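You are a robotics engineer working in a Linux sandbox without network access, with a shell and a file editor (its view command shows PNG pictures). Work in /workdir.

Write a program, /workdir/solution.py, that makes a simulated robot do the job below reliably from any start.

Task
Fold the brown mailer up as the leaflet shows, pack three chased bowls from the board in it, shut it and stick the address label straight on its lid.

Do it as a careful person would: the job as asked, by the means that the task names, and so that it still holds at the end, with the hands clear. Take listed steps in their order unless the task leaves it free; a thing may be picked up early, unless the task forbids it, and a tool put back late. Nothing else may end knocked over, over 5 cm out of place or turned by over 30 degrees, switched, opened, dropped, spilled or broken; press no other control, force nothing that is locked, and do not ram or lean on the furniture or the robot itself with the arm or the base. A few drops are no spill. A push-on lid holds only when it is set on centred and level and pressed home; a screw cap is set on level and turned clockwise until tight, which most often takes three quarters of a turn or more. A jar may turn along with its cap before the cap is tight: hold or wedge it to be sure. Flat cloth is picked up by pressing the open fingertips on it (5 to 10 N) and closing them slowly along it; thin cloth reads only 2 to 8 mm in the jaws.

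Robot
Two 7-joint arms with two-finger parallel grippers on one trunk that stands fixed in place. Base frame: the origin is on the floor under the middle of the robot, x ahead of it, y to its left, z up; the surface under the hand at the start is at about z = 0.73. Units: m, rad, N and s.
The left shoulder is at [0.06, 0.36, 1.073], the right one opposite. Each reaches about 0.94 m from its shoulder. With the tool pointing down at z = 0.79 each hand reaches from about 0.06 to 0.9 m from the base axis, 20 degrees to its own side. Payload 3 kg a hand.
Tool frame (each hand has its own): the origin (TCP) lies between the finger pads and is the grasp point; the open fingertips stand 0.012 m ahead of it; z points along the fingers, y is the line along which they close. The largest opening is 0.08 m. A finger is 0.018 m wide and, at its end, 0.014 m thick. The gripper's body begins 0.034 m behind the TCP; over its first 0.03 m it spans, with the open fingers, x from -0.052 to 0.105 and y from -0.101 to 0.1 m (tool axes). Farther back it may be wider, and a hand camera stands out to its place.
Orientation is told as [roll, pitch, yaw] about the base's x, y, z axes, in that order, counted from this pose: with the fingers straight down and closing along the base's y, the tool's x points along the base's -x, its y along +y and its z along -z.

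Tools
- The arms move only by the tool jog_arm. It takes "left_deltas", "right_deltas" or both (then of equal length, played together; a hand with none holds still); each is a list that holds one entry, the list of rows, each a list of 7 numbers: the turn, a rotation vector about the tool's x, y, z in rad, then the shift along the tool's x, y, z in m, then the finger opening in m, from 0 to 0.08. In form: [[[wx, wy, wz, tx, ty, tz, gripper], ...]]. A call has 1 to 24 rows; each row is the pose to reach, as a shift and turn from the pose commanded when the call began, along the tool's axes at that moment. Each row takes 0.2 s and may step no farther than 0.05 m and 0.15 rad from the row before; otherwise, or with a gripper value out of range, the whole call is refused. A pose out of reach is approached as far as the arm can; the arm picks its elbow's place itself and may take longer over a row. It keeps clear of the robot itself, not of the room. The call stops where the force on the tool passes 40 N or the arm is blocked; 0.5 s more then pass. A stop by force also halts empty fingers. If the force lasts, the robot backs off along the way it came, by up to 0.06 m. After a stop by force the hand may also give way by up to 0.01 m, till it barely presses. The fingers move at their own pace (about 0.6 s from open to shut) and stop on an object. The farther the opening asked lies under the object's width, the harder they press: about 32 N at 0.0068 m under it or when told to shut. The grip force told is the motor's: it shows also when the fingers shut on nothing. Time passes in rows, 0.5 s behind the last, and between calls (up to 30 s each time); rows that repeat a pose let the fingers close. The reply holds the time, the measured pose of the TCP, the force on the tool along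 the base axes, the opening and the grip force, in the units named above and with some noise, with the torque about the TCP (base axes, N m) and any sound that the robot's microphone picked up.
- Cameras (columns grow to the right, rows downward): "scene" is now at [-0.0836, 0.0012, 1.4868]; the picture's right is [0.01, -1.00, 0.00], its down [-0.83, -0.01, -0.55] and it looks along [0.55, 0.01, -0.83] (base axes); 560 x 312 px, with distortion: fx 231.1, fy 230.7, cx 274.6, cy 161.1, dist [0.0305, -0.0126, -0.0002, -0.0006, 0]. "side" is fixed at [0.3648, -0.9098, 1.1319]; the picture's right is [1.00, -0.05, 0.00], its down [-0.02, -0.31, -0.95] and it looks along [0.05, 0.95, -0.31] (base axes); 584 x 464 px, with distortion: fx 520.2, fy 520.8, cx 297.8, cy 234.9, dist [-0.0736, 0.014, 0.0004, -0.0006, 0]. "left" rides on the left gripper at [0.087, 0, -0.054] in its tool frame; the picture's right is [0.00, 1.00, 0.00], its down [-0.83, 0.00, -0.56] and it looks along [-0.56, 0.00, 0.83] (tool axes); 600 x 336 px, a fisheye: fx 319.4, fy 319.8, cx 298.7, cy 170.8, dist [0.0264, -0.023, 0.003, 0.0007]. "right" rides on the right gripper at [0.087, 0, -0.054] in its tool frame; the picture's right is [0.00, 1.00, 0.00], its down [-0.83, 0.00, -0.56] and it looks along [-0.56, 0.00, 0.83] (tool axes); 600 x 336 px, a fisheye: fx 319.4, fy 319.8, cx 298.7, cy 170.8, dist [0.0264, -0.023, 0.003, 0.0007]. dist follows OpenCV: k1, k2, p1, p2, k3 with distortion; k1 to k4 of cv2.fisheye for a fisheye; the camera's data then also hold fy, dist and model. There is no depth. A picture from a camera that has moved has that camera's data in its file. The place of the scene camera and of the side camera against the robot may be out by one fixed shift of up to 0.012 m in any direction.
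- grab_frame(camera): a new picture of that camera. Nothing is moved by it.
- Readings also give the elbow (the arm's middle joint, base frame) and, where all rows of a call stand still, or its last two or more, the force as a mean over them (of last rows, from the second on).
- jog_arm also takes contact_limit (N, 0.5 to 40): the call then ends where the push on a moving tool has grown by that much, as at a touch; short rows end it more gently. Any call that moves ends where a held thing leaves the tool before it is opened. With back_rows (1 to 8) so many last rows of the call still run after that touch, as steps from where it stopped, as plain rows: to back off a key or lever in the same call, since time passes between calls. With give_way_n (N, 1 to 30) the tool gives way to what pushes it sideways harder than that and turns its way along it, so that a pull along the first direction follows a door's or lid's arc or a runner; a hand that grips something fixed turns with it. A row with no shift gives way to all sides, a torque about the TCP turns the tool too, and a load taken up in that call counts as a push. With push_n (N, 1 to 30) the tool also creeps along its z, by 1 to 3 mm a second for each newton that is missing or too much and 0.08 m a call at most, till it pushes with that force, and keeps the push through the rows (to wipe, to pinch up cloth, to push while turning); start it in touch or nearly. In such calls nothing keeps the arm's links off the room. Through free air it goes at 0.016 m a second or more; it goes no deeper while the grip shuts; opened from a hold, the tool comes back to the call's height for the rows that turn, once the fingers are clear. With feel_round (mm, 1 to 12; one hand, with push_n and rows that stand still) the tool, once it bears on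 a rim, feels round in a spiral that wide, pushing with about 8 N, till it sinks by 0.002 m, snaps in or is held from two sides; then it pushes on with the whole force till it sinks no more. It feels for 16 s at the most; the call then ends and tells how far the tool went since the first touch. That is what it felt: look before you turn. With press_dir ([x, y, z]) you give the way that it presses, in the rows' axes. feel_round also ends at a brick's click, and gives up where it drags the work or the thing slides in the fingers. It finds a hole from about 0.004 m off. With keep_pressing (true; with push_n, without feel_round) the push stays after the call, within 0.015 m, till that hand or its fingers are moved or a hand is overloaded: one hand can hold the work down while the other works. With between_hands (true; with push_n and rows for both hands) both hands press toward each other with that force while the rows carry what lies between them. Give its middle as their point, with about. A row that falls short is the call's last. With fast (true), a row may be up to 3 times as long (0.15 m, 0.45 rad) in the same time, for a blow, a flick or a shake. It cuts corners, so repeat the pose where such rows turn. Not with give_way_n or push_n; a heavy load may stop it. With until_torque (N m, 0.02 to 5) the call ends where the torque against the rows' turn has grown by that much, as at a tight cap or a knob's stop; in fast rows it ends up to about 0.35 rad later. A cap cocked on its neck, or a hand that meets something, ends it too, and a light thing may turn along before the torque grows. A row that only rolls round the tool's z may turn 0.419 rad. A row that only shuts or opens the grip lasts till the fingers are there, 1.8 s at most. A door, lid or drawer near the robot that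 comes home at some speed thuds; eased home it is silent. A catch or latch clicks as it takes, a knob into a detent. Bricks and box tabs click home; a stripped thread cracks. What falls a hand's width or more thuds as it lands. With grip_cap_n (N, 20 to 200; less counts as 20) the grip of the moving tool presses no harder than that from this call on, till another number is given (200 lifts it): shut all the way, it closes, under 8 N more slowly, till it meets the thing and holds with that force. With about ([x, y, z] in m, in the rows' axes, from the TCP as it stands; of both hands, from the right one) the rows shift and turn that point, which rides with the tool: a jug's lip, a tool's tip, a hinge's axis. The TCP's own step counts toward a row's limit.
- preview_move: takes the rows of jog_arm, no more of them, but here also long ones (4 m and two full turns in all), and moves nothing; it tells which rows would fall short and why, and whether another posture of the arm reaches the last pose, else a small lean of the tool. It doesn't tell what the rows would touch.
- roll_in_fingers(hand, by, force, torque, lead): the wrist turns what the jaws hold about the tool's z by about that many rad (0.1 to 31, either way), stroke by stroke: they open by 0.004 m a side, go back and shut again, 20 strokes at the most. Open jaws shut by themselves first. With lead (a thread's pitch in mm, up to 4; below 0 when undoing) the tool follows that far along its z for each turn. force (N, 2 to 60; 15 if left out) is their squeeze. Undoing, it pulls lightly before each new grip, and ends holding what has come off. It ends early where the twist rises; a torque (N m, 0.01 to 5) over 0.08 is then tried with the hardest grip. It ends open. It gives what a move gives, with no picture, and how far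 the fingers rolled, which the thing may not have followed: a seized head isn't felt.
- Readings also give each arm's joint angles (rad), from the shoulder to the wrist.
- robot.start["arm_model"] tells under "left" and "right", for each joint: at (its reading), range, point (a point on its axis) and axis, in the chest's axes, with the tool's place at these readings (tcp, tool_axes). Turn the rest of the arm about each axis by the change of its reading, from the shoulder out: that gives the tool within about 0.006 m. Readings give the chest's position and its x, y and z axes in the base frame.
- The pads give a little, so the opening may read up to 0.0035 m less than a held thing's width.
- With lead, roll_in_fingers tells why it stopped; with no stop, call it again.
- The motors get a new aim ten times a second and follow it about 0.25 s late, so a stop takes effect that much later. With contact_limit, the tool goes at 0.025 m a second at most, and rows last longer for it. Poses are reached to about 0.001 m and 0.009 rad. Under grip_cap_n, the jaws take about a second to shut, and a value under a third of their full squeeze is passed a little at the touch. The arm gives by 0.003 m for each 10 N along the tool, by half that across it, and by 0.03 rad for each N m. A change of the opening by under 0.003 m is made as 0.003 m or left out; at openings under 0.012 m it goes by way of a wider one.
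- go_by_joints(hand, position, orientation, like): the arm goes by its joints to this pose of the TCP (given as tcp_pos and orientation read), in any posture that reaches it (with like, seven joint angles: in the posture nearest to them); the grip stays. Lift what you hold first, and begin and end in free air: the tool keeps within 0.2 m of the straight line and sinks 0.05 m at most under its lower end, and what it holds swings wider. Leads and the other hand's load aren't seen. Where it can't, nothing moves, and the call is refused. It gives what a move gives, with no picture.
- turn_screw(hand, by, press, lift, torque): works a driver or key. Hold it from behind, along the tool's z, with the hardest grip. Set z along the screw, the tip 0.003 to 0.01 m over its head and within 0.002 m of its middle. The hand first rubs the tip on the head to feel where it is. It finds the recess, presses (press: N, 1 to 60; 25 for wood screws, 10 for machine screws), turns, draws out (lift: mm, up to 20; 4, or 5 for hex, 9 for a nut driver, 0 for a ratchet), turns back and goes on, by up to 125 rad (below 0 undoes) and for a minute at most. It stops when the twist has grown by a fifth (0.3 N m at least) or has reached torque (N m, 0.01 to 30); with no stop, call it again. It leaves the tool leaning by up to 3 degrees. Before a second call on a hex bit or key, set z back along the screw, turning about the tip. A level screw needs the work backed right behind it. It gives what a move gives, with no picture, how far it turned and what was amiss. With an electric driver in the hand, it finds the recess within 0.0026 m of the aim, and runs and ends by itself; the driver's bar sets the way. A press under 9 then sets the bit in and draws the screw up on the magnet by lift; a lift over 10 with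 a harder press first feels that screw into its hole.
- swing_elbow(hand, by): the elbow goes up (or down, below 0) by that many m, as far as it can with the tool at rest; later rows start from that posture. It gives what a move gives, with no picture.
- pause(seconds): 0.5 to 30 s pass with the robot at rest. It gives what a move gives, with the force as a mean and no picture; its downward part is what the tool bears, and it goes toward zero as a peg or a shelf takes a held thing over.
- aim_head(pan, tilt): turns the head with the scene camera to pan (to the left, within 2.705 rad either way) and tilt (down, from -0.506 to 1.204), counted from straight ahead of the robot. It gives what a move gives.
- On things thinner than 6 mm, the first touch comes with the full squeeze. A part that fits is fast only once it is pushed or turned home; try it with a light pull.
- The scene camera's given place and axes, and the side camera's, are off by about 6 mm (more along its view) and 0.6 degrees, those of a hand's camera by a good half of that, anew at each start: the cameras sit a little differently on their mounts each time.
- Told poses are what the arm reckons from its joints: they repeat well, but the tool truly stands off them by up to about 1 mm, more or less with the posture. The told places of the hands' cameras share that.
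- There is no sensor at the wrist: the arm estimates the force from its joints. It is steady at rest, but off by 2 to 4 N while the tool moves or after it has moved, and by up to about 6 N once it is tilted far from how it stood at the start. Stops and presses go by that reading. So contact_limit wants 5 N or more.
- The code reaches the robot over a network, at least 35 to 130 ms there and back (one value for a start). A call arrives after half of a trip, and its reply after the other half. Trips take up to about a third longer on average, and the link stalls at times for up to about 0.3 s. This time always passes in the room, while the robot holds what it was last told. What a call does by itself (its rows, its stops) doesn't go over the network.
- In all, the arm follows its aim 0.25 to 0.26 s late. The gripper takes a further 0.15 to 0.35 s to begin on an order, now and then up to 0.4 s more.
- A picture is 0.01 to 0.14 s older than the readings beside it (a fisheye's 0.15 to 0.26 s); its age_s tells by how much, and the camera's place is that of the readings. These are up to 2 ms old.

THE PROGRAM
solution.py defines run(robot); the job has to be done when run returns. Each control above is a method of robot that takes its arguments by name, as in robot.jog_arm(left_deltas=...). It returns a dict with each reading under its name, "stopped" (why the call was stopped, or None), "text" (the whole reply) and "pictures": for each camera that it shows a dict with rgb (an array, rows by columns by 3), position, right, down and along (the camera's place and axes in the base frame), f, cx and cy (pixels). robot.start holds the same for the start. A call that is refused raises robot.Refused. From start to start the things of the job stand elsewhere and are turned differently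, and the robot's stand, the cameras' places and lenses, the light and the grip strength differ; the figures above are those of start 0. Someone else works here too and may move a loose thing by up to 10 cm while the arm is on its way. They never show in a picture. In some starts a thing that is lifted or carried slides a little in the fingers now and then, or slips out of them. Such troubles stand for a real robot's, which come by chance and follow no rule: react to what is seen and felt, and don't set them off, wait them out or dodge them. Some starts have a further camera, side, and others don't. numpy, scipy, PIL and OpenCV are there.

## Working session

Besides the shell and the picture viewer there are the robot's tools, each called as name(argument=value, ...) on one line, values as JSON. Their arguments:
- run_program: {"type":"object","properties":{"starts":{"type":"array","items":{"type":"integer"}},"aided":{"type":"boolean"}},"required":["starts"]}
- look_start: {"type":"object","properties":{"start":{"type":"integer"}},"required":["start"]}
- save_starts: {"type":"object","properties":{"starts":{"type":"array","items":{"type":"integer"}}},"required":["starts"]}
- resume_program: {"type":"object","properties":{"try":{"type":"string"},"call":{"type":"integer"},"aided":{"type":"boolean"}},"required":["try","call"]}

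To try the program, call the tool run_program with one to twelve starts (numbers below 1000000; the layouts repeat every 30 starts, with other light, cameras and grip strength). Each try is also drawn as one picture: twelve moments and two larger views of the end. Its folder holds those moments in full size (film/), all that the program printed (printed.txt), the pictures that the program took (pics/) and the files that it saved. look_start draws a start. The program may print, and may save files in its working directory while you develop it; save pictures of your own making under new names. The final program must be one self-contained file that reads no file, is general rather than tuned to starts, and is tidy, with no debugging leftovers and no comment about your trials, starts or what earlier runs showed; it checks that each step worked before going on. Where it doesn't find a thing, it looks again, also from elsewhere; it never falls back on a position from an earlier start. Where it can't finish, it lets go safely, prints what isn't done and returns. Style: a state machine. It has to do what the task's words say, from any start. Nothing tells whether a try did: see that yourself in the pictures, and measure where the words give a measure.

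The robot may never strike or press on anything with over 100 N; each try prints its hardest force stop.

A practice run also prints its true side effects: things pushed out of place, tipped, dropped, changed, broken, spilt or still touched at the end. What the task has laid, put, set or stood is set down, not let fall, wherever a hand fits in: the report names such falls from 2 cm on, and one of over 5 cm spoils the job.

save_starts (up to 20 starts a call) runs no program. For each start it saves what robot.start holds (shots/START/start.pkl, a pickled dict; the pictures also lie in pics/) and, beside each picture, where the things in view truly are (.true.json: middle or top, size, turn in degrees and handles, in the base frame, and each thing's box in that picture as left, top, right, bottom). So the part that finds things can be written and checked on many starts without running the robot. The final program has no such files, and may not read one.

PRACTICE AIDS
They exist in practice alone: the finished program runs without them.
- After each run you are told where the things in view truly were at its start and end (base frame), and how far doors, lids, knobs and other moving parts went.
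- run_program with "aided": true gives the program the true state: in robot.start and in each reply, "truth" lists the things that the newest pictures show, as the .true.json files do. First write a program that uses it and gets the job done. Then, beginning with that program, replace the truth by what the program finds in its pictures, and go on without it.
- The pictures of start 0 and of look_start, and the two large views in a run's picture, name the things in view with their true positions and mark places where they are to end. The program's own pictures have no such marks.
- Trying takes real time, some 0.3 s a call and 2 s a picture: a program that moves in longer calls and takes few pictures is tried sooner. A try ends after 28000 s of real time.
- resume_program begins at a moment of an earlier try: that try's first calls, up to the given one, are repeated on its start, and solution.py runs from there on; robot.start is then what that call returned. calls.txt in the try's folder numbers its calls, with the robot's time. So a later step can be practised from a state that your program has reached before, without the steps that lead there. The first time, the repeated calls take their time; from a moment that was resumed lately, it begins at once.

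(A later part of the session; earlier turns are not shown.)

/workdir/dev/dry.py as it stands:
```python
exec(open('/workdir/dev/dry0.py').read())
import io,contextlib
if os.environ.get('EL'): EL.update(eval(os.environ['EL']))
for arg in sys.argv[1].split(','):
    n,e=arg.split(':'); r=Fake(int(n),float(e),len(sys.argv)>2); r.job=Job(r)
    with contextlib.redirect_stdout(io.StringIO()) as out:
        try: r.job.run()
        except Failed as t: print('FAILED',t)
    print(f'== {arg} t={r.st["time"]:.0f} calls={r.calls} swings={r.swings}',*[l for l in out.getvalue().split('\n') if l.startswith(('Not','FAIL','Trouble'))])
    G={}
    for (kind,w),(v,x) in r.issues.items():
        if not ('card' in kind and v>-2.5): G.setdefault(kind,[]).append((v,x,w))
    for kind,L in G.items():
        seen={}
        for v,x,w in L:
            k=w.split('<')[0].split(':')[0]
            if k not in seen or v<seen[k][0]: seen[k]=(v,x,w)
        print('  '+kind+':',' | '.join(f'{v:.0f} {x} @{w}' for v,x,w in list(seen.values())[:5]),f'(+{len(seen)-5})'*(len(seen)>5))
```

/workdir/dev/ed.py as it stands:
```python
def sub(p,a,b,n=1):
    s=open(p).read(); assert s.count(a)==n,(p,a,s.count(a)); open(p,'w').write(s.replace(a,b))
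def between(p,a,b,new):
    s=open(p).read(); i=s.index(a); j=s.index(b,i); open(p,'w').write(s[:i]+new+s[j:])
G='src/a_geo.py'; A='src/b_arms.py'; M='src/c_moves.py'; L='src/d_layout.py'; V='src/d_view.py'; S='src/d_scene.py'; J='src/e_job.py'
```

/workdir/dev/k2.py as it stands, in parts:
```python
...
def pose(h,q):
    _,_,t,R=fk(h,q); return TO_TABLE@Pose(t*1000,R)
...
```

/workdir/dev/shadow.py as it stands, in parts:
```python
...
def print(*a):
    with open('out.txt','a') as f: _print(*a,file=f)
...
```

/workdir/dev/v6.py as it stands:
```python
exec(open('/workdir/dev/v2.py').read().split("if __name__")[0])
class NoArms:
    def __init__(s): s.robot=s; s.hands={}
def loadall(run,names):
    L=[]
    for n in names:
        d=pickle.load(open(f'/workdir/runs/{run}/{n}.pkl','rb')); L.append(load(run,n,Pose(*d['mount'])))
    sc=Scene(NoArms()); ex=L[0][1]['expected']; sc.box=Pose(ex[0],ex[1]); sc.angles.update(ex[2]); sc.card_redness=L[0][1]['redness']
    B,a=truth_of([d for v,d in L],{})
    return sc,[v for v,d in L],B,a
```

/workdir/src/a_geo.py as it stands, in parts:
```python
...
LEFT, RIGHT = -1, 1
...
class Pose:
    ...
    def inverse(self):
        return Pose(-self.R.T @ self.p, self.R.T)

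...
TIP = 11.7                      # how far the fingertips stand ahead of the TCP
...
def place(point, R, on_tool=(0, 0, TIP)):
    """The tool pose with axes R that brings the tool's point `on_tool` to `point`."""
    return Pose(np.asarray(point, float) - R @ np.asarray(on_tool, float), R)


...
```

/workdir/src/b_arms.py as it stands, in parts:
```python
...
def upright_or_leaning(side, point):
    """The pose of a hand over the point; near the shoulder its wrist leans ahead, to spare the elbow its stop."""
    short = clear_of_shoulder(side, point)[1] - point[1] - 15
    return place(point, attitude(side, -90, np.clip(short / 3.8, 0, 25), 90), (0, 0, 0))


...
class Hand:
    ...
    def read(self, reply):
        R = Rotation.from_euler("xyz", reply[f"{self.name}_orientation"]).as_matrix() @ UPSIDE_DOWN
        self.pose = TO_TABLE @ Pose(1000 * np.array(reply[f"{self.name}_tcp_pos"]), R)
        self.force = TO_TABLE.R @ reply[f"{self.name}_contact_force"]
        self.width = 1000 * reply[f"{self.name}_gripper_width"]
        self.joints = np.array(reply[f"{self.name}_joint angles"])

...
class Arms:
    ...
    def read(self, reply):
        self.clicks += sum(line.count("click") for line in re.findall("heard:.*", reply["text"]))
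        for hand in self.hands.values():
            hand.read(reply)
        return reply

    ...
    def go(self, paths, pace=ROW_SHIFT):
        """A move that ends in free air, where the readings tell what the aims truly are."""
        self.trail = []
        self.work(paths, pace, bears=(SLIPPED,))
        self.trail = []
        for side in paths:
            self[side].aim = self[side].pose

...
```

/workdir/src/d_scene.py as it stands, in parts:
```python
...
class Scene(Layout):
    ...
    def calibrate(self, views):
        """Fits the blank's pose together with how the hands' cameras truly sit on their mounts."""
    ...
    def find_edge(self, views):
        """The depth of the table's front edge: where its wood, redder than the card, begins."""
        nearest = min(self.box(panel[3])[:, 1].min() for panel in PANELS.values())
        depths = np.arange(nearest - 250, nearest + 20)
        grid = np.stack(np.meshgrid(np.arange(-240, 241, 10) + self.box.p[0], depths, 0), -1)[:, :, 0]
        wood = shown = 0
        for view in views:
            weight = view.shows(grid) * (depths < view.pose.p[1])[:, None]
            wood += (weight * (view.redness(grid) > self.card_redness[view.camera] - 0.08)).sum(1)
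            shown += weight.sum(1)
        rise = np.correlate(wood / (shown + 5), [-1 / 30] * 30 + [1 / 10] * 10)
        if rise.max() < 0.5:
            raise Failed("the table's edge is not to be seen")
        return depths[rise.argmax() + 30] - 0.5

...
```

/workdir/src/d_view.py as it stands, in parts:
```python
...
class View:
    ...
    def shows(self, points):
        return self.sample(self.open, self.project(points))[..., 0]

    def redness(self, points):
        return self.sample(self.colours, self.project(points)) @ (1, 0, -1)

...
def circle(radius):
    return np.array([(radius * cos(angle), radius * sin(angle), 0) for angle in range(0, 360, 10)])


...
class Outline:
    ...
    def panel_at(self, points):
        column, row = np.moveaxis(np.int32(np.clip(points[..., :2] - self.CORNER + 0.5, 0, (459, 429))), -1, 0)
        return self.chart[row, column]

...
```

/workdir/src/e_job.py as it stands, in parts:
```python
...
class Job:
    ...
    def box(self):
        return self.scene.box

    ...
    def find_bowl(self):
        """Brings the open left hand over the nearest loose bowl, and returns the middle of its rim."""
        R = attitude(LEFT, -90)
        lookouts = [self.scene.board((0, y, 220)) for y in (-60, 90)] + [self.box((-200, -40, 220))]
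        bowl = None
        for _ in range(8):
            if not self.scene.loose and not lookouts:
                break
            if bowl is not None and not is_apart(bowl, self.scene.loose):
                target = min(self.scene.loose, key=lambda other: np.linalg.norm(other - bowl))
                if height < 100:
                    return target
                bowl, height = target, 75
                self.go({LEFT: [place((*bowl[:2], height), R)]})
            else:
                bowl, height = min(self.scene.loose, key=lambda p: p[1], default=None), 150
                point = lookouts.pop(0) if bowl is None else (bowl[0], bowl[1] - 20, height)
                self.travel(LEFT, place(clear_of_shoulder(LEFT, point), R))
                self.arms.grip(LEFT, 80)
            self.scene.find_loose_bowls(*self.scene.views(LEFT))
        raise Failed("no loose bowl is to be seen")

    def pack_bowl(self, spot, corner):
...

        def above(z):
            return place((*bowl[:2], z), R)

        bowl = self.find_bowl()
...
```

View /workdir/v/s.png

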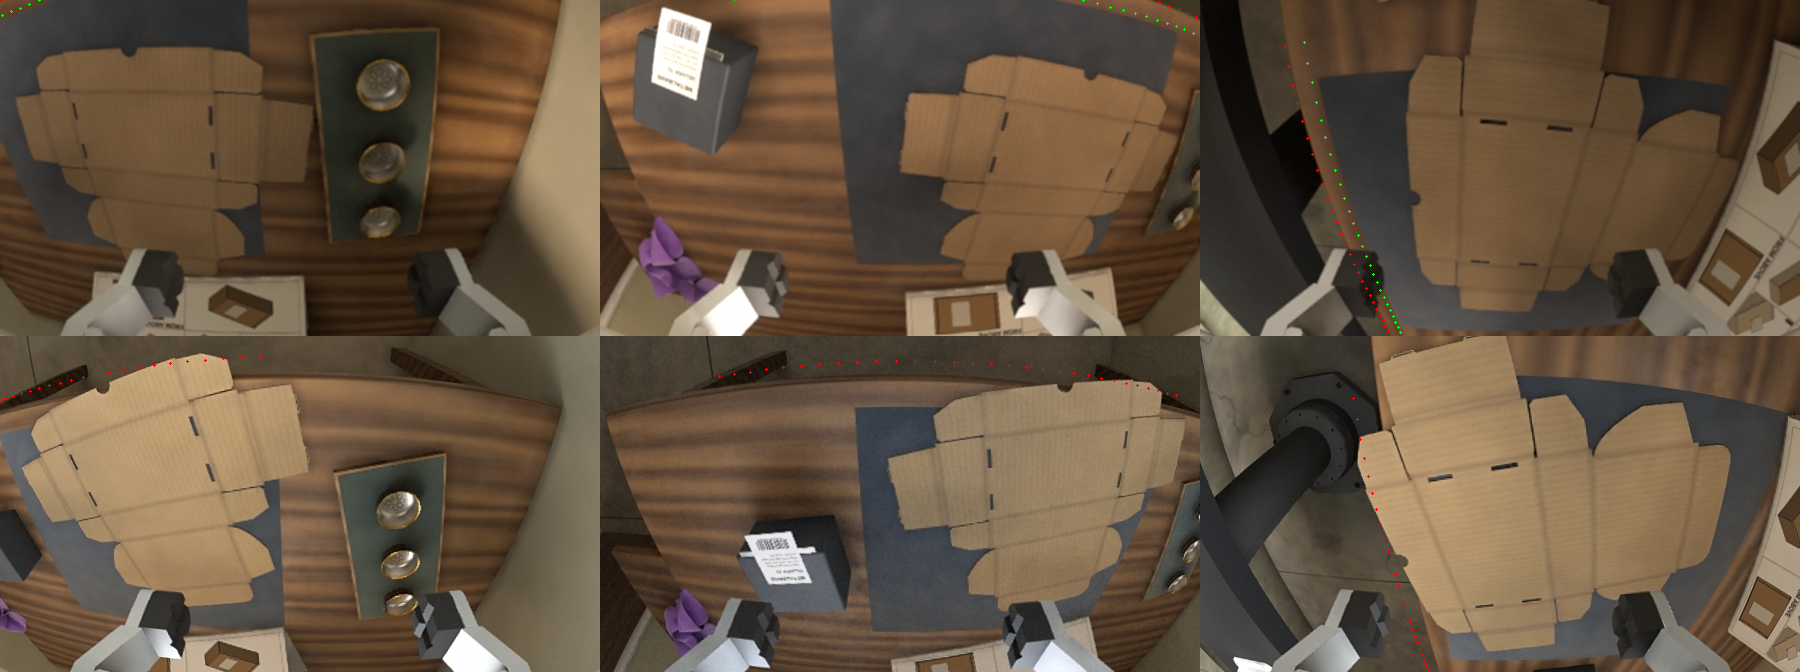

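```bash
cd /workdir && python3 - <<'E'
exec(open('dev/ed.py').read())
between(S,'        nearest = min(self.box(panel[3])','        rise = ','''        x, y, _ = self.box.p
        depths = np.arange(y - 380, y - 20)
        grid = np.stack(np.meshgrid(np.arange(x - 300, x + 301, 10), depths, 0), -1)[:, :, 0]
        bare = self.outline.panel_at(self.box.inverse()(grid)) < 0
        wood = shown = 0
        for view in views:
            weight = view.shows(grid) * bare * (depths < view.pose.p[1])[:, None]
            wood += (weight * (view.redness(grid) > self.card_redness[view.camera] - 0.08)).sum(1)
            shown += weight.sum(1)
''')
sub(J,'''                self.go({LEFT: [place((*bowl[:2], height), R)]})''','''                self.go({LEFT: [upright_or_leaning(LEFT, (*bowl[:2], height + TIP))]})''')
sub(J,'''        def above(z):
            return place((*bowl[:2], z), R)
''','''        def above(z):
            return upright_or_leaning(LEFT, (*bowl[:2], z + TIP))
''')
E
cat > dev/v8.py <<'E'
exec(open('/workdir/dev/v6.py').read())
for run in ('071_start14','071_start0','071_start2','071_start7','071_start19','071_start21','067_start12','067_start21'):
    ns=['p02_left','p03_right','p04_left','p05_right','p06_left','p07_right']
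    sc,vs,B,a=loadall(run,ns); sc.box=B; sc.calibrate(vs)
    sc.card_redness={view.camera: np.median(view.redness(sc.box(circle(45)))) for view in vs}
    c=np.correlate; R=[]
    np.correlate=lambda *a:(R.append(c(*a)),R[-1])[1]
    try: print(run,sc.find_edge(vs),R[0].max().round(2),B.p)
    except Failed as t: print(run,t)
    np.correlate=c
E
python3 dev/v8.py; python3 dev/dry.py 0:215,21:520,14:266 card
```

```text
071_start14 266.45876622238706 0.88 [-115.  484.    0.]
071_start0 215.55377664685074 0.9 [ -5. 393.   0.]
071_start2 313.49754585183285 0.9 [-116.  479.    0.]
071_start7 365.02754184270225 0.88 [-33. 562.   0.]
071_start19 413.5530295242887 0.84 [ -1. 546.   0.]
071_start21 514.7910216756409 0.79 [-130.  616.    0.]
067_start12 414.2787734972735 0.9 [-63. 571.   0.]
067_start21 514.7495458675562 0.79 [-130.  616.    0.]
== 0:215 t=828 calls=268 swings=119
  card right: -3 front:tip @let_go:4<crease_front:17 | -7 right wing:body @lift_back:8<succeeds:2 
  gap: 4 l6/fork @fold_ear:11<fold_ears:3 | 19 body/body @fold_tuck:9<succeeds:2 
  feeder right: 2  @raise_side:12<succeeds:2 
== 21:520 t=792 calls=267 swings=104
  card right: -3 front:tip @let_go:4<crease_front:17 | -7 right wing:body @lift_back:8<succeeds:2 
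  limit left: 0 j7 @fold_ear:10<fold_ears:5 | 0 j6 @fold_tuck:9<succeeds:2 
  REACH left: -2 [ 1.6  1.1 -1.2  2.4  0.  -0.5 -0.4] @fold_tuck:9<succeeds:2 
  gap: 19 body/body @fold_tuck:9<succeeds:2 | 13 fork/body @shut:14<succeeds:2 
== 14:266 t=820 calls=266 swings=116
  card right: -3 front:tip @let_go:4<crease_front:17 | -7 right wing:body @lift_back:8<succeeds:2 
  sinks: -24 right @rest:2<look:3 
  feeder right: 5  @raise_side:12<succeeds:2 
  gap: 19 body/body @fold_tuck:9<succeeds:2 
```

```bash
cd /workdir && dev/mk3
```

```text
(no output)
```

run_program(starts=[0,21,7,19,14], aided=true)

```text
start 0: the program ran to its end; ended at 283 s after 174 calls; force stops 14, the hardest at 104 N; side effects: parcel front is still touched; picture: runs/074_start0/film.png
truly, at the start (base frame, m): brown mailer middle [0.393, 0.005, 0.731], turned -53.0 degrees; chased bowl middle [0.536, 0.386, 0.751], turned -75.0 degrees; brown mailer inside top [0.396, 0.008, 0.733], turned -53.0 degrees; chased bowl middle [0.444, 0.362, 0.751], turned -75.0 degrees; chased bowl middle [0.353, 0.338, 0.751], turned -75.0 degrees; address label middle [0.427, -0.37, 0.805], turned -116.0 degrees; board middle [0.444, 0.362, 0.735], turned -75.0 degrees; leaflet middle [0.825, 0.06, 0.863], turned -78.0 degrees; brown mailer right inner wall middle [0.507, -0.146, 0.731], turned to 0.0 degrees (shut 90.0, open 0.0); brown mailer right back ear middle [0.536, -0.045, 0.731], turned to 0.0 degrees (shut 90.0, open 0.0); brown mailer right wall top middle [0.489, -0.122, 0.731], turned to 0.0 degrees (shut 90.0, open 0.0); brown mailer right lid wing middle [0.597, 0.019, 0.731], turned to 0.0 degrees (shut 90.0, open 0.0); brown mailer left lid wing middle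 [0.463, 0.197, 0.731], turned to 0.0 degrees (shut 90.0, open 0.0); brown mailer right outer wall middle [0.471, -0.098, 0.731], turned to -0.0 degrees (shut 90.0, open 0.0); brown mailer left back ear middle [0.385, 0.157, 0.731], turned to 0.0 degrees (shut 90.0, open 0.0); brown mailer left inner wall middle [0.279, 0.157, 0.731], turned to 0.0 degrees (shut 90.0, open 0.0)
truly, at the end (base frame, m): brown mailer middle [0.38, 0.142, 0.872], turned -62.0 degrees; chased bowl middle [0.536, 0.386, 0.751], turned -75.0 degrees; brown mailer inside top [0.384, 0.144, 0.871], turned -62.0 degrees; chased bowl middle [0.444, 0.362, 0.751], turned -75.0 degrees; chased bowl middle [0.353, 0.338, 0.751], turned -75.0 degrees; address label middle [0.427, -0.37, 0.805], turned -116.0 degrees; brown mailer front wall middle [0.343, 0.105, 0.927], turned to 56.6 degrees (shut 90.0, open 0.0); brown mailer left front ear middle [0.276, 0.205, 0.957], turned to -27.2 degrees (shut 90.0, open 0.0); brown mailer left outer wall middle [0.322, 0.253, 0.905], turned to 0.8 degrees (shut 90.0, open 0.0); brown mailer left wall top middle [0.309, 0.278, 0.913], turned to 0.1 degrees (shut 90.0, open 0.0); brown mailer left inner wall middle [0.296, 0.303, 0.921], turned to -0.0 degrees (shut 90.0, open 0.0); brown mailer left back ear middle [0.383, 0.293, 0.864], turned to 1.0 degrees (shut 90.0, open 0.0); brown mailer back wall middle [0.441, 0.186, 0.831], turned to 7.7 degrees (shut 90.0, open 0.0); brown mailer right front ear middle [0.387, -0.005, 0.895], turned to -27.2 degrees (shut 90.0, open 0.0); brown mailer right outer wall middle [0.439, 0.03, 0.839], turned to 0.2 degrees (shut 90.0, open 0.0); brown mailer right wall top middle [0.453, 0.005, 0.831], turned to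 0.1 degrees (shut 90.0, open 0.0)
truly, parts that move: brown mailer right inner wall turns from 90 (shut) to 0 (open) degrees: 0 at the start, -0.1 to 0 on the way, -0.1 at the end; brown mailer right back ear turns from 90 (shut) to 0 (open) degrees: 0 at the start, 0 to 0.1 on the way, 0.1 at the end; brown mailer right wall top turns from 90 (shut) to 0 (open) degrees: 0 at the start, 0 to 0.3 on the way, 0.1 at the end; brown mailer right lid wing turns from 90 (shut) to 0 (open) degrees: 0 at the start, 0 to 0.8 on the way, 0.8 at the end; brown mailer left lid wing turns from 90 (shut) to 0 (open) degrees: 0 at the start, 0 to 1.3 on the way, 1.2 at the end; brown mailer right outer wall turns from 90 (shut) to 0 (open) degrees: -0 at the start, -0 to 0.8 on the way, 0.2 at the end; brown mailer left back ear turns from 90 (shut) to 0 (open) degrees: 0 at the start, 0 to 1.7 on the way, 1 at the end; brown mailer left inner wall turns from 90 (shut) to 0 (open) degrees: 0 at the start, 0 to 0 on the way, -0 at the end

start 21: the program ran to its end; ended at 222 s after 135 calls; force stops 6, the hardest at 62 N; side effects: parcel front is still touched; picture: runs/074_start21/film.png
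truly, at the start (base frame, m): brown mailer middle [0.616, 0.13, 0.731], turned -79.0 degrees; chased bowl middle [0.662, 0.46, 0.751], turned -77.0 degrees; brown mailer inside top [0.62, 0.131, 0.733], turned -79.0 degrees; chased bowl middle [0.755, 0.482, 0.751], turned -77.0 degrees; chased bowl middle [0.847, 0.503, 0.751], turned -77.0 degrees; address label middle [0.7, -0.219, 0.805], turned -83.0 degrees; brown mailer right outer wall middle [0.641, 0.003, 0.731], turned to -0.0 degrees (shut 90.0, open 0.0); brown mailer right wall top middle [0.647, -0.026, 0.731], turned to 0.0 degrees (shut 90.0, open 0.0); brown mailer right inner wall middle [0.653, -0.055, 0.731], turned to 0.0 degrees (shut 90.0, open 0.0); brown mailer right back ear middle [0.723, 0.024, 0.731], turned to 0.0 degrees (shut 90.0, open 0.0); brown mailer left inner wall middle [0.579, 0.316, 0.731], turned to 0.0 degrees (shut 90.0, open 0.0); brown mailer right front ear middle [0.558, -0.009, 0.731], turned to -0.0 degrees (shut 90.0, open 0.0); brown mailer left wall top middle [0.585, 0.287, 0.731], turned to 0.0 degrees (shut 90.0, open 0.0); brown mailer left front ear middle [0.509, 0.237, 0.731], turned to -0.0 degrees (shut 90.0, open 0.0); brown mailer back wall middle [0.7, 0.147, 0.731], turned to -0.0 degrees (shut 90.0, open 0.0); brown mailer right lid wing middle [0.806, 0.055, 0.731], turned to 0.0 degrees (shut 90.0, open 0.0)
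truly, at the end (base frame, m): brown mailer middle [0.544, 0.245, 0.87], turned -48.0 degrees; chased bowl middle [0.662, 0.46, 0.751], turned -77.0 degrees; brown mailer inside top [0.547, 0.248, 0.869], turned -48.0 degrees; chased bowl middle [0.755, 0.482, 0.751], turned -77.0 degrees; chased bowl middle [0.847, 0.503, 0.751], turned -77.0 degrees; address label middle [0.7, -0.219, 0.805], turned -83.0 degrees; brown mailer left front ear middle [0.429, 0.282, 0.958], turned to -30.2 degrees (shut 90.0, open 0.0); brown mailer front wall middle [0.518, 0.202, 0.929], turned to 56.0 degrees (shut 90.0, open 0.0); brown mailer left outer wall middle [0.461, 0.339, 0.903], turned to 0.4 degrees (shut 90.0, open 0.0); brown mailer left wall top middle [0.441, 0.361, 0.91], turned to -0.0 degrees (shut 90.0, open 0.0); brown mailer left inner wall middle [0.423, 0.382, 0.917], turned to -0.0 degrees (shut 90.0, open 0.0); brown mailer right front ear middle [0.587, 0.105, 0.898], turned to -31.7 degrees (shut 90.0, open 0.0); brown mailer left back ear middle [0.51, 0.392, 0.86], turned to 0.4 degrees (shut 90.0, open 0.0); brown mailer back wall middle [0.592, 0.302, 0.829], turned to 14.6 degrees (shut 90.0, open 0.0); brown mailer right outer wall middle [0.628, 0.151, 0.839], turned to 0.6 degrees (shut 90.0, open 0.0); brown mailer right wall top middle [0.648, 0.129, 0.832], turned to 0.0 degrees (shut 90.0, open 0.0)
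truly, parts that move: brown mailer right outer wall turns from 90 (shut) to 0 (open) degrees: -0 at the start, -0 to 0.6 on the way, 0.6 at the end; brown mailer right wall top turns from 90 (shut) to 0 (open) degrees: 0 at the start, 0 to 0.1 on the way, 0 at the end; brown mailer right inner wall turns from 90 (shut) to 0 (open) degrees: 0 at the start, 0 to 0 on the way, -0 at the end; brown mailer right back ear turns from 90 (shut) to 0 (open) degrees: 0 at the start, 0 to 0.2 on the way, 0.2 at the end; brown mailer left inner wall turns from 90 (shut) to 0 (open) degrees: 0 at the start, 0 to 0 on the way, -0 at the end; brown mailer right front ear turns from 90 (shut) to 0 (open) degrees: -0 at the start, -65.6 to -0 on the way, -31.7 at the end; brown mailer left wall top turns from 90 (shut) to 0 (open) degrees: 0 at the start, 0 to 0 on the way, -0 at the end; brown mailer left front ear turns from 90 (shut) to 0 (open) degrees: -0 at the start, -65.6 to -0 on the way, -30.2 at the end

start 7: the program ran to its end; ended at 710 s after 408 calls; force stops 2, the hardest at 40 N; side effects: none; picture: runs/074_start7/film.png
truly, at the start (base frame, m): brown mailer middle [0.562, 0.033, 0.731], turned -54.0 degrees; chased bowl middle [0.448, 0.391, 0.751], turned -89.0 degrees; brown mailer inside top [0.565, 0.035, 0.733], turned -54.0 degrees; chased bowl middle [0.543, 0.392, 0.751], turned -89.0 degrees; chased bowl middle [0.638, 0.394, 0.751], turned -89.0 degrees; address label middle [0.481, -0.311, 0.805], turned -82.0 degrees; brown mailer right inner wall middle [0.673, -0.12, 0.731], turned to 0.0 degrees (shut 90.0, open 0.0); brown mailer right wall top middle [0.656, -0.097, 0.731], turned to 0.0 degrees (shut 90.0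, open 0.0); brown mailer right front ear middle [0.567, -0.119, 0.731], turned to -0.0 degrees (shut 90.0, open 0.0); brown mailer right outer wall middle [0.638, -0.073, 0.731], turned to -0.0 degrees (shut 90.0, open 0.0); label feeder middle [0.524, -0.305, 0.767], turned -82.0 degrees; brown mailer right back ear middle [0.704, -0.02, 0.731], turned to 0.0 degrees (shut 90.0, open 0.0); brown mailer front wall middle [0.493, -0.017, 0.731], turned to 0.0 degrees (shut 90.0, open 0.0); board middle [0.543, 0.392, 0.735], turned -89.0 degrees; brown mailer back wall middle [0.631, 0.083, 0.731], turned to -0.0 degrees (shut 90.0, open 0.0); brown mailer right lid wing middle [0.766, 0.043, 0.731], turned to 0.0 degrees (shut 90.0, open 0.0)
truly, at the end (base frame, m): brown mailer middle [0.503, 0.0, 0.731], turned -90.0 degrees; chased bowl middle [0.529, -0.045, 0.744], turned -82.0 degrees; brown mailer inside top [0.507, 0.0, 0.733], turned -90.0 degrees; chased bowl middle [0.543, 0.392, 0.751], turned -89.0 degrees; chased bowl middle [0.638, 0.394, 0.751], turned -89.0 degrees; address label middle [0.481, -0.311, 0.805], turned -82.0 degrees; brown mailer left lid wing middle [0.562, 0.111, 0.844], turned to 0.1 degrees (shut 90.0, open 0.0); brown mailer right lid wing middle [0.563, -0.111, 0.844], turned to -1.4 degrees (shut 90.0, open 0.0); brown mailer left wall top middle [0.502, 0.1, 0.785], turned to 90.4 degrees (shut 90.0, open 0.0); brown mailer right wall top middle [0.503, -0.1, 0.784], turned to 92.0 degrees (shut 90.0, open 0.0); brown mailer tuck flap middle [0.563, 0.0, 0.922], turned to -0.4 degrees (shut 90.0, open 0.0); brown mailer right front ear middle [0.47, -0.1, 0.757], turned to 89.5 degrees (shut 90.0, open 0.0); brown mailer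 left front ear middle [0.469, 0.1, 0.757], turned to 89.5 degrees (shut 90.0, open 0.0); brown mailer right outer wall middle [0.503, -0.104, 0.758], turned to 89.5 degrees (shut 90.0, open 0.0); brown mailer left outer wall middle [0.502, 0.103, 0.758], turned to 89.5 degrees (shut 90.0, open 0.0); brown mailer left inner wall middle [0.502, 0.096, 0.758], turned to 88.9 degrees (shut 90.0, open 0.0)
truly, parts that move: brown mailer right inner wall turns from 90 (shut) to 0 (open) degrees: 0 at the start, 0 to 109.2 on the way, 87.2 at the end; brown mailer right wall top turns from 90 (shut) to 0 (open) degrees: 0 at the start, 0 to 99.3 on the way, 92 at the end; brown mailer right front ear turns from 90 (shut) to 0 (open) degrees: -0 at the start, -58.1 to 143.6 on the way, 89.5 at the end; brown mailer right outer wall turns from 90 (shut) to 0 (open) degrees: -0 at the start, -0 to 90.5 on the way, 89.5 at the end; brown mailer right back ear turns from 90 (shut) to 0 (open) degrees: 0 at the start, -28.9 to 139 on the way, 89.5 at the end; brown mailer front wall turns from 90 (shut) to 0 (open) degrees: 0 at the start, 0 to 156.2 on the way, 89.1 at the end; brown mailer back wall turns from 90 (shut) to 0 (open) degrees: -0 at the start, -0 to 148.5 on the way, 89.4 at the end; brown mailer right lid wing turns from 90 (shut) to 0 (open) degrees: 0 at the start, -4.6 to 0.8 on the way, -1.4 at the end

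start 19: the program ran to its end; ended at 960 s after 543 calls; force stops 1, the hardest at 40 N; side effects: parcel label is still touched; picture: runs/074_start19/film.png
truly, at the start (base frame, m): brown mailer middle [0.546, 0.001, 0.731], turned -90.0 degrees; chased bowl middle [0.619, 0.35, 0.751], turned -71.0 degrees; brown mailer inside top [0.55, 0.001, 0.733], turned -90.0 degrees; chased bowl middle [0.529, 0.318, 0.751], turned -71.0 degrees; chased bowl middle [0.709, 0.381, 0.751], turned -71.0 degrees; address label middle [0.528, -0.323, 0.805], turned -92.0 degrees; brown mailer right front ear middle [0.462, -0.125, 0.731], turned to -0.0 degrees (shut 90.0, open 0.0); brown mailer front wall middle [0.461, 0.001, 0.731], turned to 0.0 degrees (shut 90.0, open 0.0); brown mailer right outer wall middle [0.546, -0.129, 0.731], turned to -0.0 degrees (shut 90.0, open 0.0); brown mailer right wall top middle [0.546, -0.159, 0.731], turned to 0.0 degrees (shut 90.0, open 0.0); brown mailer right inner wall middle [0.546, -0.188, 0.731], turned to 0.0 degrees (shut 90.0, open 0.0); brown mailer right back ear middle [0.631, -0.125, 0.731], turned to 0.0 degrees (shut 90.0, open 0.0); brown mailer back wall middle [0.632, 0.001, 0.731], turned to -0.0 degrees (shut 90.0, open 0.0); brown mailer left front ear middle [0.462, 0.127, 0.731], turned to -0.0 degrees (shut 90.0, open 0.0); brown mailer left outer wall middle [0.546, 0.131, 0.731], turned to -0.0 degrees (shut 90.0, open 0.0); board middle [0.619, 0.35, 0.735], turned -71.0 degrees
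truly, at the end (base frame, m): brown mailer middle [0.515, -0.001, 0.731], turned -88.0 degrees; chased bowl middle [0.54, -0.046, 0.744], turned -60.0 degrees; brown mailer inside top [0.519, -0.001, 0.733], turned -88.0 degrees; chased bowl middle [0.539, 0.049, 0.744], turned -84.0 degrees; chased bowl middle [0.506, 0.002, 0.744], turned -72.0 degrees; address label middle [0.404, -0.162, 0.938], turned -133.0 degrees; brown mailer left wall top middle [0.512, 0.099, 0.784], turned to 90.8 degrees (shut 90.0, open 0.0); brown mailer right wall top middle [0.518, -0.102, 0.785], turned to 90.5 degrees (shut 90.0, open 0.0); brown mailer left front ear middle [0.479, 0.098, 0.757], turned to 89.5 degrees (shut 90.0, open 0.0); brown mailer right front ear middle [0.484, -0.102, 0.757], turned to 89.5 degrees (shut 90.0, open 0.0); brown mailer left lid wing middle [0.512, 0.091, 0.763], turned to 88.8 degrees (shut 90.0, open 0.0); brown mailer left outer wall middle [0.512, 0.102, 0.758], turned to 89.5 degrees (shut 90.0, open 0.0); brown mailer right lid wing middle [0.517, -0.094, 0.763], turned to 89.3 degrees (shut 90.0, open 0.0); brown mailer left inner wall middle [0.512, 0.095, 0.758], turned to 88.5 degrees (shut 90.0, open 0.0); brown mailer right outer wall middle [0.518, -0.105, 0.758], turned to 89.5 degrees (shut 90.0, open 0.0); brown mailer right inner wall middle [0.517, -0.098, 0.758], turned to 88.8 degrees (shut 90.0, open 0.0)
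truly, parts that move: brown mailer right front ear turns from 90 (shut) to 0 (open) degrees: -0 at the start, -46 to 144 on the way, 89.5 at the end; brown mailer front wall turns from 90 (shut) to 0 (open) degrees: 0 at the start, 0 to 152.7 on the way, 89.4 at the end; brown mailer right outer wall turns from 90 (shut) to 0 (open) degrees: -0 at the start, -0 to 90.5 on the way, 89.5 at the end; brown mailer right wall top turns from 90 (shut) to 0 (open) degrees: 0 at the start, 0 to 99.3 on the way, 90.5 at the end; brown mailer right inner wall turns from 90 (shut) to 0 (open) degrees: 0 at the start, 0 to 108.3 on the way, 88.8 at the end; brown mailer right back ear turns from 90 (shut) to 0 (open) degrees: 0 at the start, -29.8 to 136.3 on the way, 89.5 at the end; brown mailer back wall turns from 90 (shut) to 0 (open) degrees: -0 at the start, -0 to 148.7 on the way, 91.1 at the end; brown mailer left front ear turns from 90 (shut) to 0 (open) degrees: -0 at the start, -46 to 145.3 on the way, 89.5 at the end

start 14: the program ran to its end; ended at 277 s after 149 calls; force stops 7, the hardest at 68 N; side effects: none; picture: runs/074_start14/film.png
truly, at the start (base frame, m): brown mailer middle [0.484, 0.115, 0.731], turned -95.0 degrees; chased bowl middle [0.509, 0.415, 0.751], turned -83.0 degrees; brown mailer inside top [0.488, 0.115, 0.733], turned -95.0 degrees; chased bowl middle [0.603, 0.427, 0.751], turned -83.0 degrees; chased bowl middle [0.415, 0.404, 0.751], turned -83.0 degrees; address label middle [0.33, -0.315, 0.805], turned -116.0 degrees; board middle [0.509, 0.415, 0.735], turned -83.0 degrees; brown mailer right lid wing middle [0.644, -0.011, 0.731], turned to 0.0 degrees (shut 90.0, open 0.0); brown mailer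 right back ear middle [0.556, -0.018, 0.731], turned to 0.0 degrees (shut 90.0, open 0.0); brown mailer left inner wall middle [0.501, 0.304, 0.731], turned to 0.0 degrees (shut 90.0, open 0.0); brown mailer lid middle [0.652, 0.1, 0.731], turned to -0.0 degrees (shut 90.0, open 0.0); brown mailer left wall top middle [0.498, 0.275, 0.731], turned to 0.0 degrees (shut 90.0, open 0.0); brown mailer tuck flap middle [0.732, 0.092, 0.731], turned to -0.0 degrees (shut 90.0, open 0.0); brown mailer back wall middle [0.569, 0.107, 0.731], turned to -0.0 degrees (shut 90.0, open 0.0); leaflet middle [0.864, 0.124, 0.863], turned -86.0 degrees; brown mailer right outer wall middle [0.471, -0.014, 0.731], turned to -0.0 degrees (shut 90.0, open 0.0)
truly, at the end (base frame, m): brown mailer middle [0.369, 0.004, 0.731], turned -80.0 degrees; chased bowl middle [0.509, 0.415, 0.751], turned -83.0 degrees; brown mailer inside top [0.373, 0.005, 0.733], turned -80.0 degrees; chased bowl middle [0.603, 0.427, 0.751], turned -83.0 degrees; chased bowl middle [0.415, 0.404, 0.751], turned -83.0 degrees; address label middle [0.33, -0.315, 0.805], turned -116.0 degrees; brown mailer right front ear middle [0.309, -0.134, 0.741], turned to 0.0 degrees (shut 90.0, open 0.0); brown mailer left wall top middle [0.342, 0.162, 0.732], turned to 0.1 degrees (shut 90.0, open 0.0); brown mailer left inner wall middle [0.337, 0.191, 0.733], turned to -0.0 degrees (shut 90.0, open 0.0); brown mailer left outer wall middle [0.347, 0.132, 0.732], turned to 0.7 degrees (shut 90.0, open 0.0); brown mailer left front ear middle [0.267, 0.114, 0.742], turned to 0.4 degrees (shut 90.0, open 0.0); brown mailer right wall top middle [0.396, -0.153, 0.732], turned to 0.3 degrees (shut 90.0, open 0.0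); brown mailer right outer wall middle [0.391, -0.124, 0.732], turned to 0.2 degrees (shut 90.0, open 0.0); brown mailer right inner wall middle [0.401, -0.182, 0.732], turned to -0.0 degrees (shut 90.0, open 0.0); brown mailer left back ear middle [0.431, 0.142, 0.732], turned to 1.2 degrees (shut 90.0, open 0.0); label feeder middle [0.369, -0.334, 0.767], turned -116.0 degrees
truly, parts that move: brown mailer right lid wing turns from 90 (shut) to 0 (open) degrees: 0 at the start, 0 to 0 on the way, 0 at the end; brown mailer right back ear turns from 90 (shut) to 0 (open) degrees: 0 at the start, 0 to 0 on the way, 0 at the end; brown mailer left inner wall turns from 90 (shut) to 0 (open) degrees: 0 at the start, 0 to 0 on the way, -0 at the end; brown mailer lid turns from 90 (shut) to 0 (open) degrees: -0 at the start, -0 to 0.1 on the way, 0 at the end; brown mailer left wall top turns from 90 (shut) to 0 (open) degrees: 0 at the start, 0 to 0.1 on the way, 0.1 at the end; brown mailer tuck flap turns from 90 (shut) to 0 (open) degrees: -0 at the start, -0 to -0 on the way, -0 at the end; brown mailer back wall turns from 90 (shut) to 0 (open) degrees: -0 at the start, -0.3 to 0.8 on the way, -0 at the end; brown mailer right outer wall turns from 90 (shut) to 0 (open) degrees: -0 at the start, -0.1 to 0.2 on the way, 0.2 at the end
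```

```bash
cd /workdir; cat > dev/o <<'E'
#!/bin/bash
sed -e 's/the force on the tool passed its limit at 40 N.*t=/OVER t=/; s/(the readings are.*//; s/<succeeds:2//' /workdir/runs/$1/out.txt | cut -c1-${2:-170}
E
chmod +x dev/o; dev/o 074_start19
```

```text
find the things, attempt 1
   stock M=[  0.2 545.8] y0 edge 413 mailer e1,-0,0 board e1,-3,0  label e2,-0,0 [  1.2  -0.4 -13.4] [ 2.7 -0.4 -6.9]
   <9 t38> M=-0,546,0 d=-0,0,-0 e=1,-0,0 q1.6
lift the front wall, attempt 1
   <11 t53> M=1,502,-0 d=1,1,-0 e=1,-0,-0 q1.5
   <12 t88> M=10,503,-0 d=9,2,-0 e=0,-1,-0 q1.3 F=31(89) LFE=-8(0) RFE=0(0)
crease the front wall, attempt 1
   <13 t93> M=-0,500,-1 d=-0,-0,-1 e=-0,-0,0 q1.2 LFE=-8(0)
   <15 t130> M=0,505,-1 d=0,5,-0 e=0,-0,0 q1.4 F=91(91) LFE=-24(-23) RFE=-23(-23)
start the back crease, attempt 1
   <17 t177> M=-1,501,-0 d=-1,1,-0 e=0,-0,-0 q1.3 F=88(87) B=22
lift the back wall, attempt 1
   <19 t215> M=-1,502,0 d=-1,1,1 e=1,-0,0 q1.2 B=45
crease the back wall, attempt 1
   <21 t258> M=-1,500,-0 d=1,-2,-1 e=0,-0,-0 q1.2 F=88 B=86
fold the left ears in, attempt 1
   <22 t273> M=4,500,0 d=-1,0,0 e=-0,0,0 q1.0 RBE=0(-12)
   <23 t313> M=4,500,0 d=-0,-0,-0 e=1,0,0 q1.3 F=90(89) B=79(79) LFE=82(82) LBE=74 RBE=0(-12)
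raise the left side, attempt 1
   <24 t342> M=4,500,1 d=0,-0,0 e=1,-0,1 q1.1 F=90(89) B=77(77) LO=45 RBE=0(-9)
roll the left side in, attempt 1
   <25 t349> M=3,500,1 d=-1,0,0 e=-0,-0,1 q1.2 B=77(77) RBE=0(-9)
   <26 t361> M=3,498,1 d=-0,-1,0 e=-0,-1,-0 q0.9 LBE=74(85) RBE=0(-9)
   !! heard: click, click t=397 roll_side:37<fold_side:10
   <28 t417> M=3,499,1 d=0,1,0 e=1,-1,0 q1.2 F=90 B=90 LO=88(90) LT=90(92)
fold the right ears in, attempt 1
   <29 t432> M=-51,499,-0 d=-0,-1,-0 e=1,-0,-0 q1.3
   <30 t474> M=-50,500,-0 d=0,1,-0 e=1,-0,-0 q1.3 RFE=81(82) RBE=78
raise the right side, attempt 1
   <31 t505> M=-52,500,-1 d=-1,0,-0 e=0,1,-1 q1.0 RO=45
roll the right side in, attempt 1
   !! stopped (right hand): OVER t=533 roll_side:30<fold_side:10
   !! heard: click, click t=541 roll_side:37<fold_side:10
   <33 t564> M=-1,503,-0 d=-1,3,-0 e=1,-1,-0 q1.2 RO=89(90) RT=90(91)
pack the bowls, attempt 1
   <34> loose -350,615(e4) -320,526(e3) -379,704(e6)
   <35> loose -350,616(e3) -320,527(e3) -379,704(e6)
   <37 t595> M=0,505,0 d=1,2,1 e=0,-2,0 q0.9
   packed 43,22
   <38> loose -351,616(e3) -380,705(e5)
   <39> loose -381,704(e5) -351,617(e3)
   <41 t626> M=-1,506,0 d=-1,1,-0 e=0,-1,0 q0.9
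   packed 45,21 -48,22
   <42> loose -381,706(e3)
   <43> loose -382,706(e3)
   <45 t656> M=-1,506,0 d=0,-0,0 e=0,-1,0 q0.8
   packed -2,-8 44,22 -45,23
   <47 t665> M=0,508,0 d=1,2,0 e=1,1,0 q1.1
fold the tuck flap, attempt 1
   <49 t713> M=1,508,1 d=1,-0,0 e=1,1,1 q1.2 T=73(72)
fold the left wing, attempt 1
   <51 t752> M=1,508,1 d=0,1,-0 e=1,0,-0 q1.1 LW=86(87)
fold the right wing, attempt 1
   <53 t793> M=3,509,1 d=2,1,0 e=1,0,-0 q1.2 RW=88(89)
bend the lid forward, attempt 1
   <55 t819> M=2,516,1 d=-1,6,0 e=1,-2,-0 q1.2 L=45
shut the lid, attempt 1
   <57 t866> M=2,513,2 d=0,-3,1 e=1,-2,-0 q1.2 L=92
stick the label on, attempt 1
   <58> label -0,-0,0 e=[ 1.4 -0.7  0. ] y0 t0
   <59 t897> M=3,514,2 d=1,1,0 e=2,-1,-0 q1.3 T=73(88)
   <59> label 0,-5,1 e=[1.3 0.7 0.3] y0 t46
   <61 t921> M=2,513,2 d=-1,-1,0 e=1,-2,-0 q1.2 L=92
   <63> label None None
Trouble: the label is not on the lid
   <65 t928> M=2,513,2 d=-0,0,-0 e=1,-2,-0 q1.2 L=92
stick the label on, attempt 2
   <67> label -174,408,137 e=[-333.7  521.4 -151.8] y181 t90
   !! right hand out of reach, approached as far as the arm can: row 1 (row 1: the arm is stretched; short by 0.015 m and 0.017 rad) t=939 press_label:7<stick_label:9
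Trouble: out of reach, approached as far as the arm can: row 1 (row 1: the arm is stretched; short by 0.015 m and 0.017 rad)
   <69 t950> M=2,513,2 d=0,0,0 e=1,-2,-0 q1.2 L=92
stick the label on, attempt 3
   <71> label None None
   <72> label None None
Trouble: the label is not on its feeder
   <74 t960> M=2,513,2 d=-0,-0,-0 e=1,-2,-0 q1.2 L=92
Not done: stick the label on
```

```bash
cd /workdir && for s in 0 21 14; do echo "== $s"; dev/o 074_start$s 150 | head -42; done
```

```text
== 0
find the things, attempt 1
   stock M=[ -5.  393.1] y37 edge 216 mailer e0,0,0 board e0,-4,-0  label e1,-1,-1 [0.1 0.2 0.4] [ 2.7 -2.1  0. ]
   <9 t38> M=-5,393,37 d=0,0,0 e=0,0,0 q1.6
lift the front wall, attempt 1
   <11 t56> M=4,314,3 d=4,6,3 e=0,0,-0 q1.6
   !! stopped in row 3 (right hand): the force on the tool passed its limit at 51 N 
   <13 t73> M=0,316,-1 d=0,8,-1 e=1,-0,0 q1.6
   !! stopped in row 2 (left hand): OVER t=79 slide:13<bring_to_edge:9
   <15 t90> M=-0,313,1 d=-0,5,1 e=1,0,-0 q1.6
   !! stopped in row 16 (left hand): OVER t=117 lift_front:17
   !! stopped in row 10 (left hand): OVER t=122 lift_front:17
   !! stopped in row 2 (right hand): the held thing left the tool; the commanded pose is now the measured one t=125 lift_front:17
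   <16 t137> M=15,315,0 d=15,2,-0 e=1,-0,0 q1.6 F=90(89) LFE=0(0) RFE=0(0)
crease the front wall, attempt 1
   <17 t143> M=-0,380,0 d=-0,-1,0 e=1,0,0 q1.4
   <19 t182> M=-0,383,-1 d=0,3,-1 e=1,0,0 q1.4 F=93(92) LFE=-26(-27) RFE=-27(-27)
start the back crease, attempt 1
   !! stopped in row 14 (left hand): the held thing left the tool; the commanded pose is now the measured one t=204 crease_back:9
   !! stopped in row 8 (left hand): the force on the tool passed its limit at 56 N 
   !! stopped in row 6 (left hand): the force on the tool passed its limit at 49 N 
   !! stopped in row 6 (left hand): the force on the tool passed its limit at 50 N 
   !! stopped in row 6 (left hand): the force on the tool passed its limit at 44 N 
Trouble: stopped in row 6 (left hand): the force on the tool passed its limit at 44 N 
   !! stopped in row 2 (left hand): the force on the tool passed its limit at 76 N 
   !! stopped in row 6 (left hand): the force on the tool passed its limit at 46 N 
   !! stopped in row 6 (left hand): the force on the tool passed its limit at 44 N 
   !! stopped in row 6 (left hand): the force on the tool passed its limit at 42 N 
Trouble: stopped in row 6 (left hand): the force on the tool passed its limit at 42 N 
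Trouble: the mailer is not to be seen
start the back crease, attempt 2
   !! stopped in row 5 (left hand): the force on the tool passed its limit at 104 N 
Trouble: stopped in row 5 (left hand): the force on the tool passed its limit at 104 N 
Trouble: the mailer is not to be seen
start the back crease, attempt 3
   !! stopped in row 5 (left hand): the force on the tool passed its limit at 88 N 
Trouble: stopped in row 5 (left hand): the force on the tool passed its limit at 88 N 
Trouble: the mailer is not to be seen
Not done: start the back crease; lift the back wall; crease the back wall; fold the left ears in; raise the left side; roll the left side in; fold the
== 21
find the things, attempt 1
   stock M=[-129.   616.3] y11 edge 515 mailer e1,0,-0  label e3,-4,-1 [-0.   1.6 -0.9] [ 3.2 -2.5 -1.3]
   <9 t38> M=-128,616,11 d=1,-0,-0 e=2,0,-0 q1.5
lift the front wall, attempt 1
   <11 t53> M=-68,604,0 d=0,2,0 e=2,0,-1 q1.5
   <12 t85> M=-61,606,0 d=7,2,0 e=2,1,-1 q1.4 F=89(89) LFE=0(0) RFE=0(0)
crease the front wall, attempt 1
   <13 t90> M=-79,590,-1 d=1,1,-1 e=1,1,-1 q1.3
   <15 t124> M=-78,590,-1 d=0,-0,-0 e=2,1,-1 q1.3 F=93(93) LFE=-33(-32) RFE=-31(-32)
start the back crease, attempt 1
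   !! stopped in row 15 (left hand): the held thing left the tool; the commanded pose is now the measured one t=146 crease_back:9
   !! stopped in row 8 (left hand): the force on the tool passed its limit at 62 N 
   !! stopped in row 6 (left hand): the force on the tool passed its limit at 43 N 
   !! stopped in row 6 (left hand): the force on the tool passed its limit at 45 N 
   !! stopped in row 6 (left hand): the force on the tool passed its limit at 44 N 
Trouble: stopped in row 6 (left hand): the force on the tool passed its limit at 44 N 
Trouble: the mailer is not to be seen
start the back crease, attempt 2
   !! stopped in row 5 (left hand): the force on the tool passed its limit at 49 N 
Trouble: stopped in row 5 (left hand): the force on the tool passed its limit at 49 N 
Trouble: the mailer is not to be seen
start the back crease, attempt 3
   !! stopped in row 1 (left hand): the force on the tool passed its limit at 45 N 
Trouble: the front wall is not in the fingers
Trouble: the mailer is not to be seen
Not done: start the back crease; lift the back wall; crease the back wall; fold the left ears in; raise the left side; roll the left side in; fold the
== 14
find the things, attempt 1
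   stock M=[-115.  484.] y-6 edge 266 mailer e0,-0,-1 board e1,1,-0  label e-1,-3,-1 [ 1.5  2.8 -0.8] [ 1.2  0.9 -3.4]
   <9 t40> M=-115,484,-6 d=0,-0,-0 e=0,-0,-1 q1.4
lift the front wall, attempt 1
   !! stopped in row 10 (left hand): OVER t=48 slide:13<bring_to_edge:9
   <11 t58> M=7,352,-1 d=7,-2,-1 e=1,-0,0 q1.5
   !! stopped in row 13 (left hand): OVER t=84 lift_front:17
Trouble: the front wall is not in the fingers
   <13 t117> M=8,356,5 d=2,4,6 e=1,1,0 q1.5 F=10 LFE=0(0) RFE=0(0)
lift the front wall, attempt 2
   <15 t135> M=1,356,1 d=1,2,1 e=1,-0,-0 q1.5
   !! stopped in row 15 (left hand): OVER t=161 lift_front:17
   !! stopped in row 8 (left hand): OVER t=165 lift_front:17
   !! stopped in row 2 (left hand): the force on the tool passed its limit at 68 N 
   !! stopped in row 4 (left hand): OVER t=170 lift_front:17
Trouble: stopped in row 4 (left hand): the force on the tool passed its limit at 40 N 
   !! stopped in row 9 (right hand): the held thing left the tool; the commanded pose is now the measured one t=182 succeeds:2<withdraw:10
   <17 t199> M=-3,378,14 d=-4,22,13 e=1,1,-0 q1.5 F=22 LFE=0(0) RFE=1(0)
lift the front wall, attempt 3
   <19 t217> M=-1,357,1 d=-1,3,1 e=0,0,0 q1.5
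   !! stopped in row 10 (left hand): OVER t=243 lift_front:17
Trouble: the front wall is not in the fingers
   <21 t276> M=-4,369,9 d=-2,12,8 e=0,-0,-1 q1.4 F=26 LFE=-1(0) RFE=-1(0)
Not done: lift the front wall; crease the front wall; start the back crease; lift the back wall; crease the back wall; fold the left ears in; raise th
```

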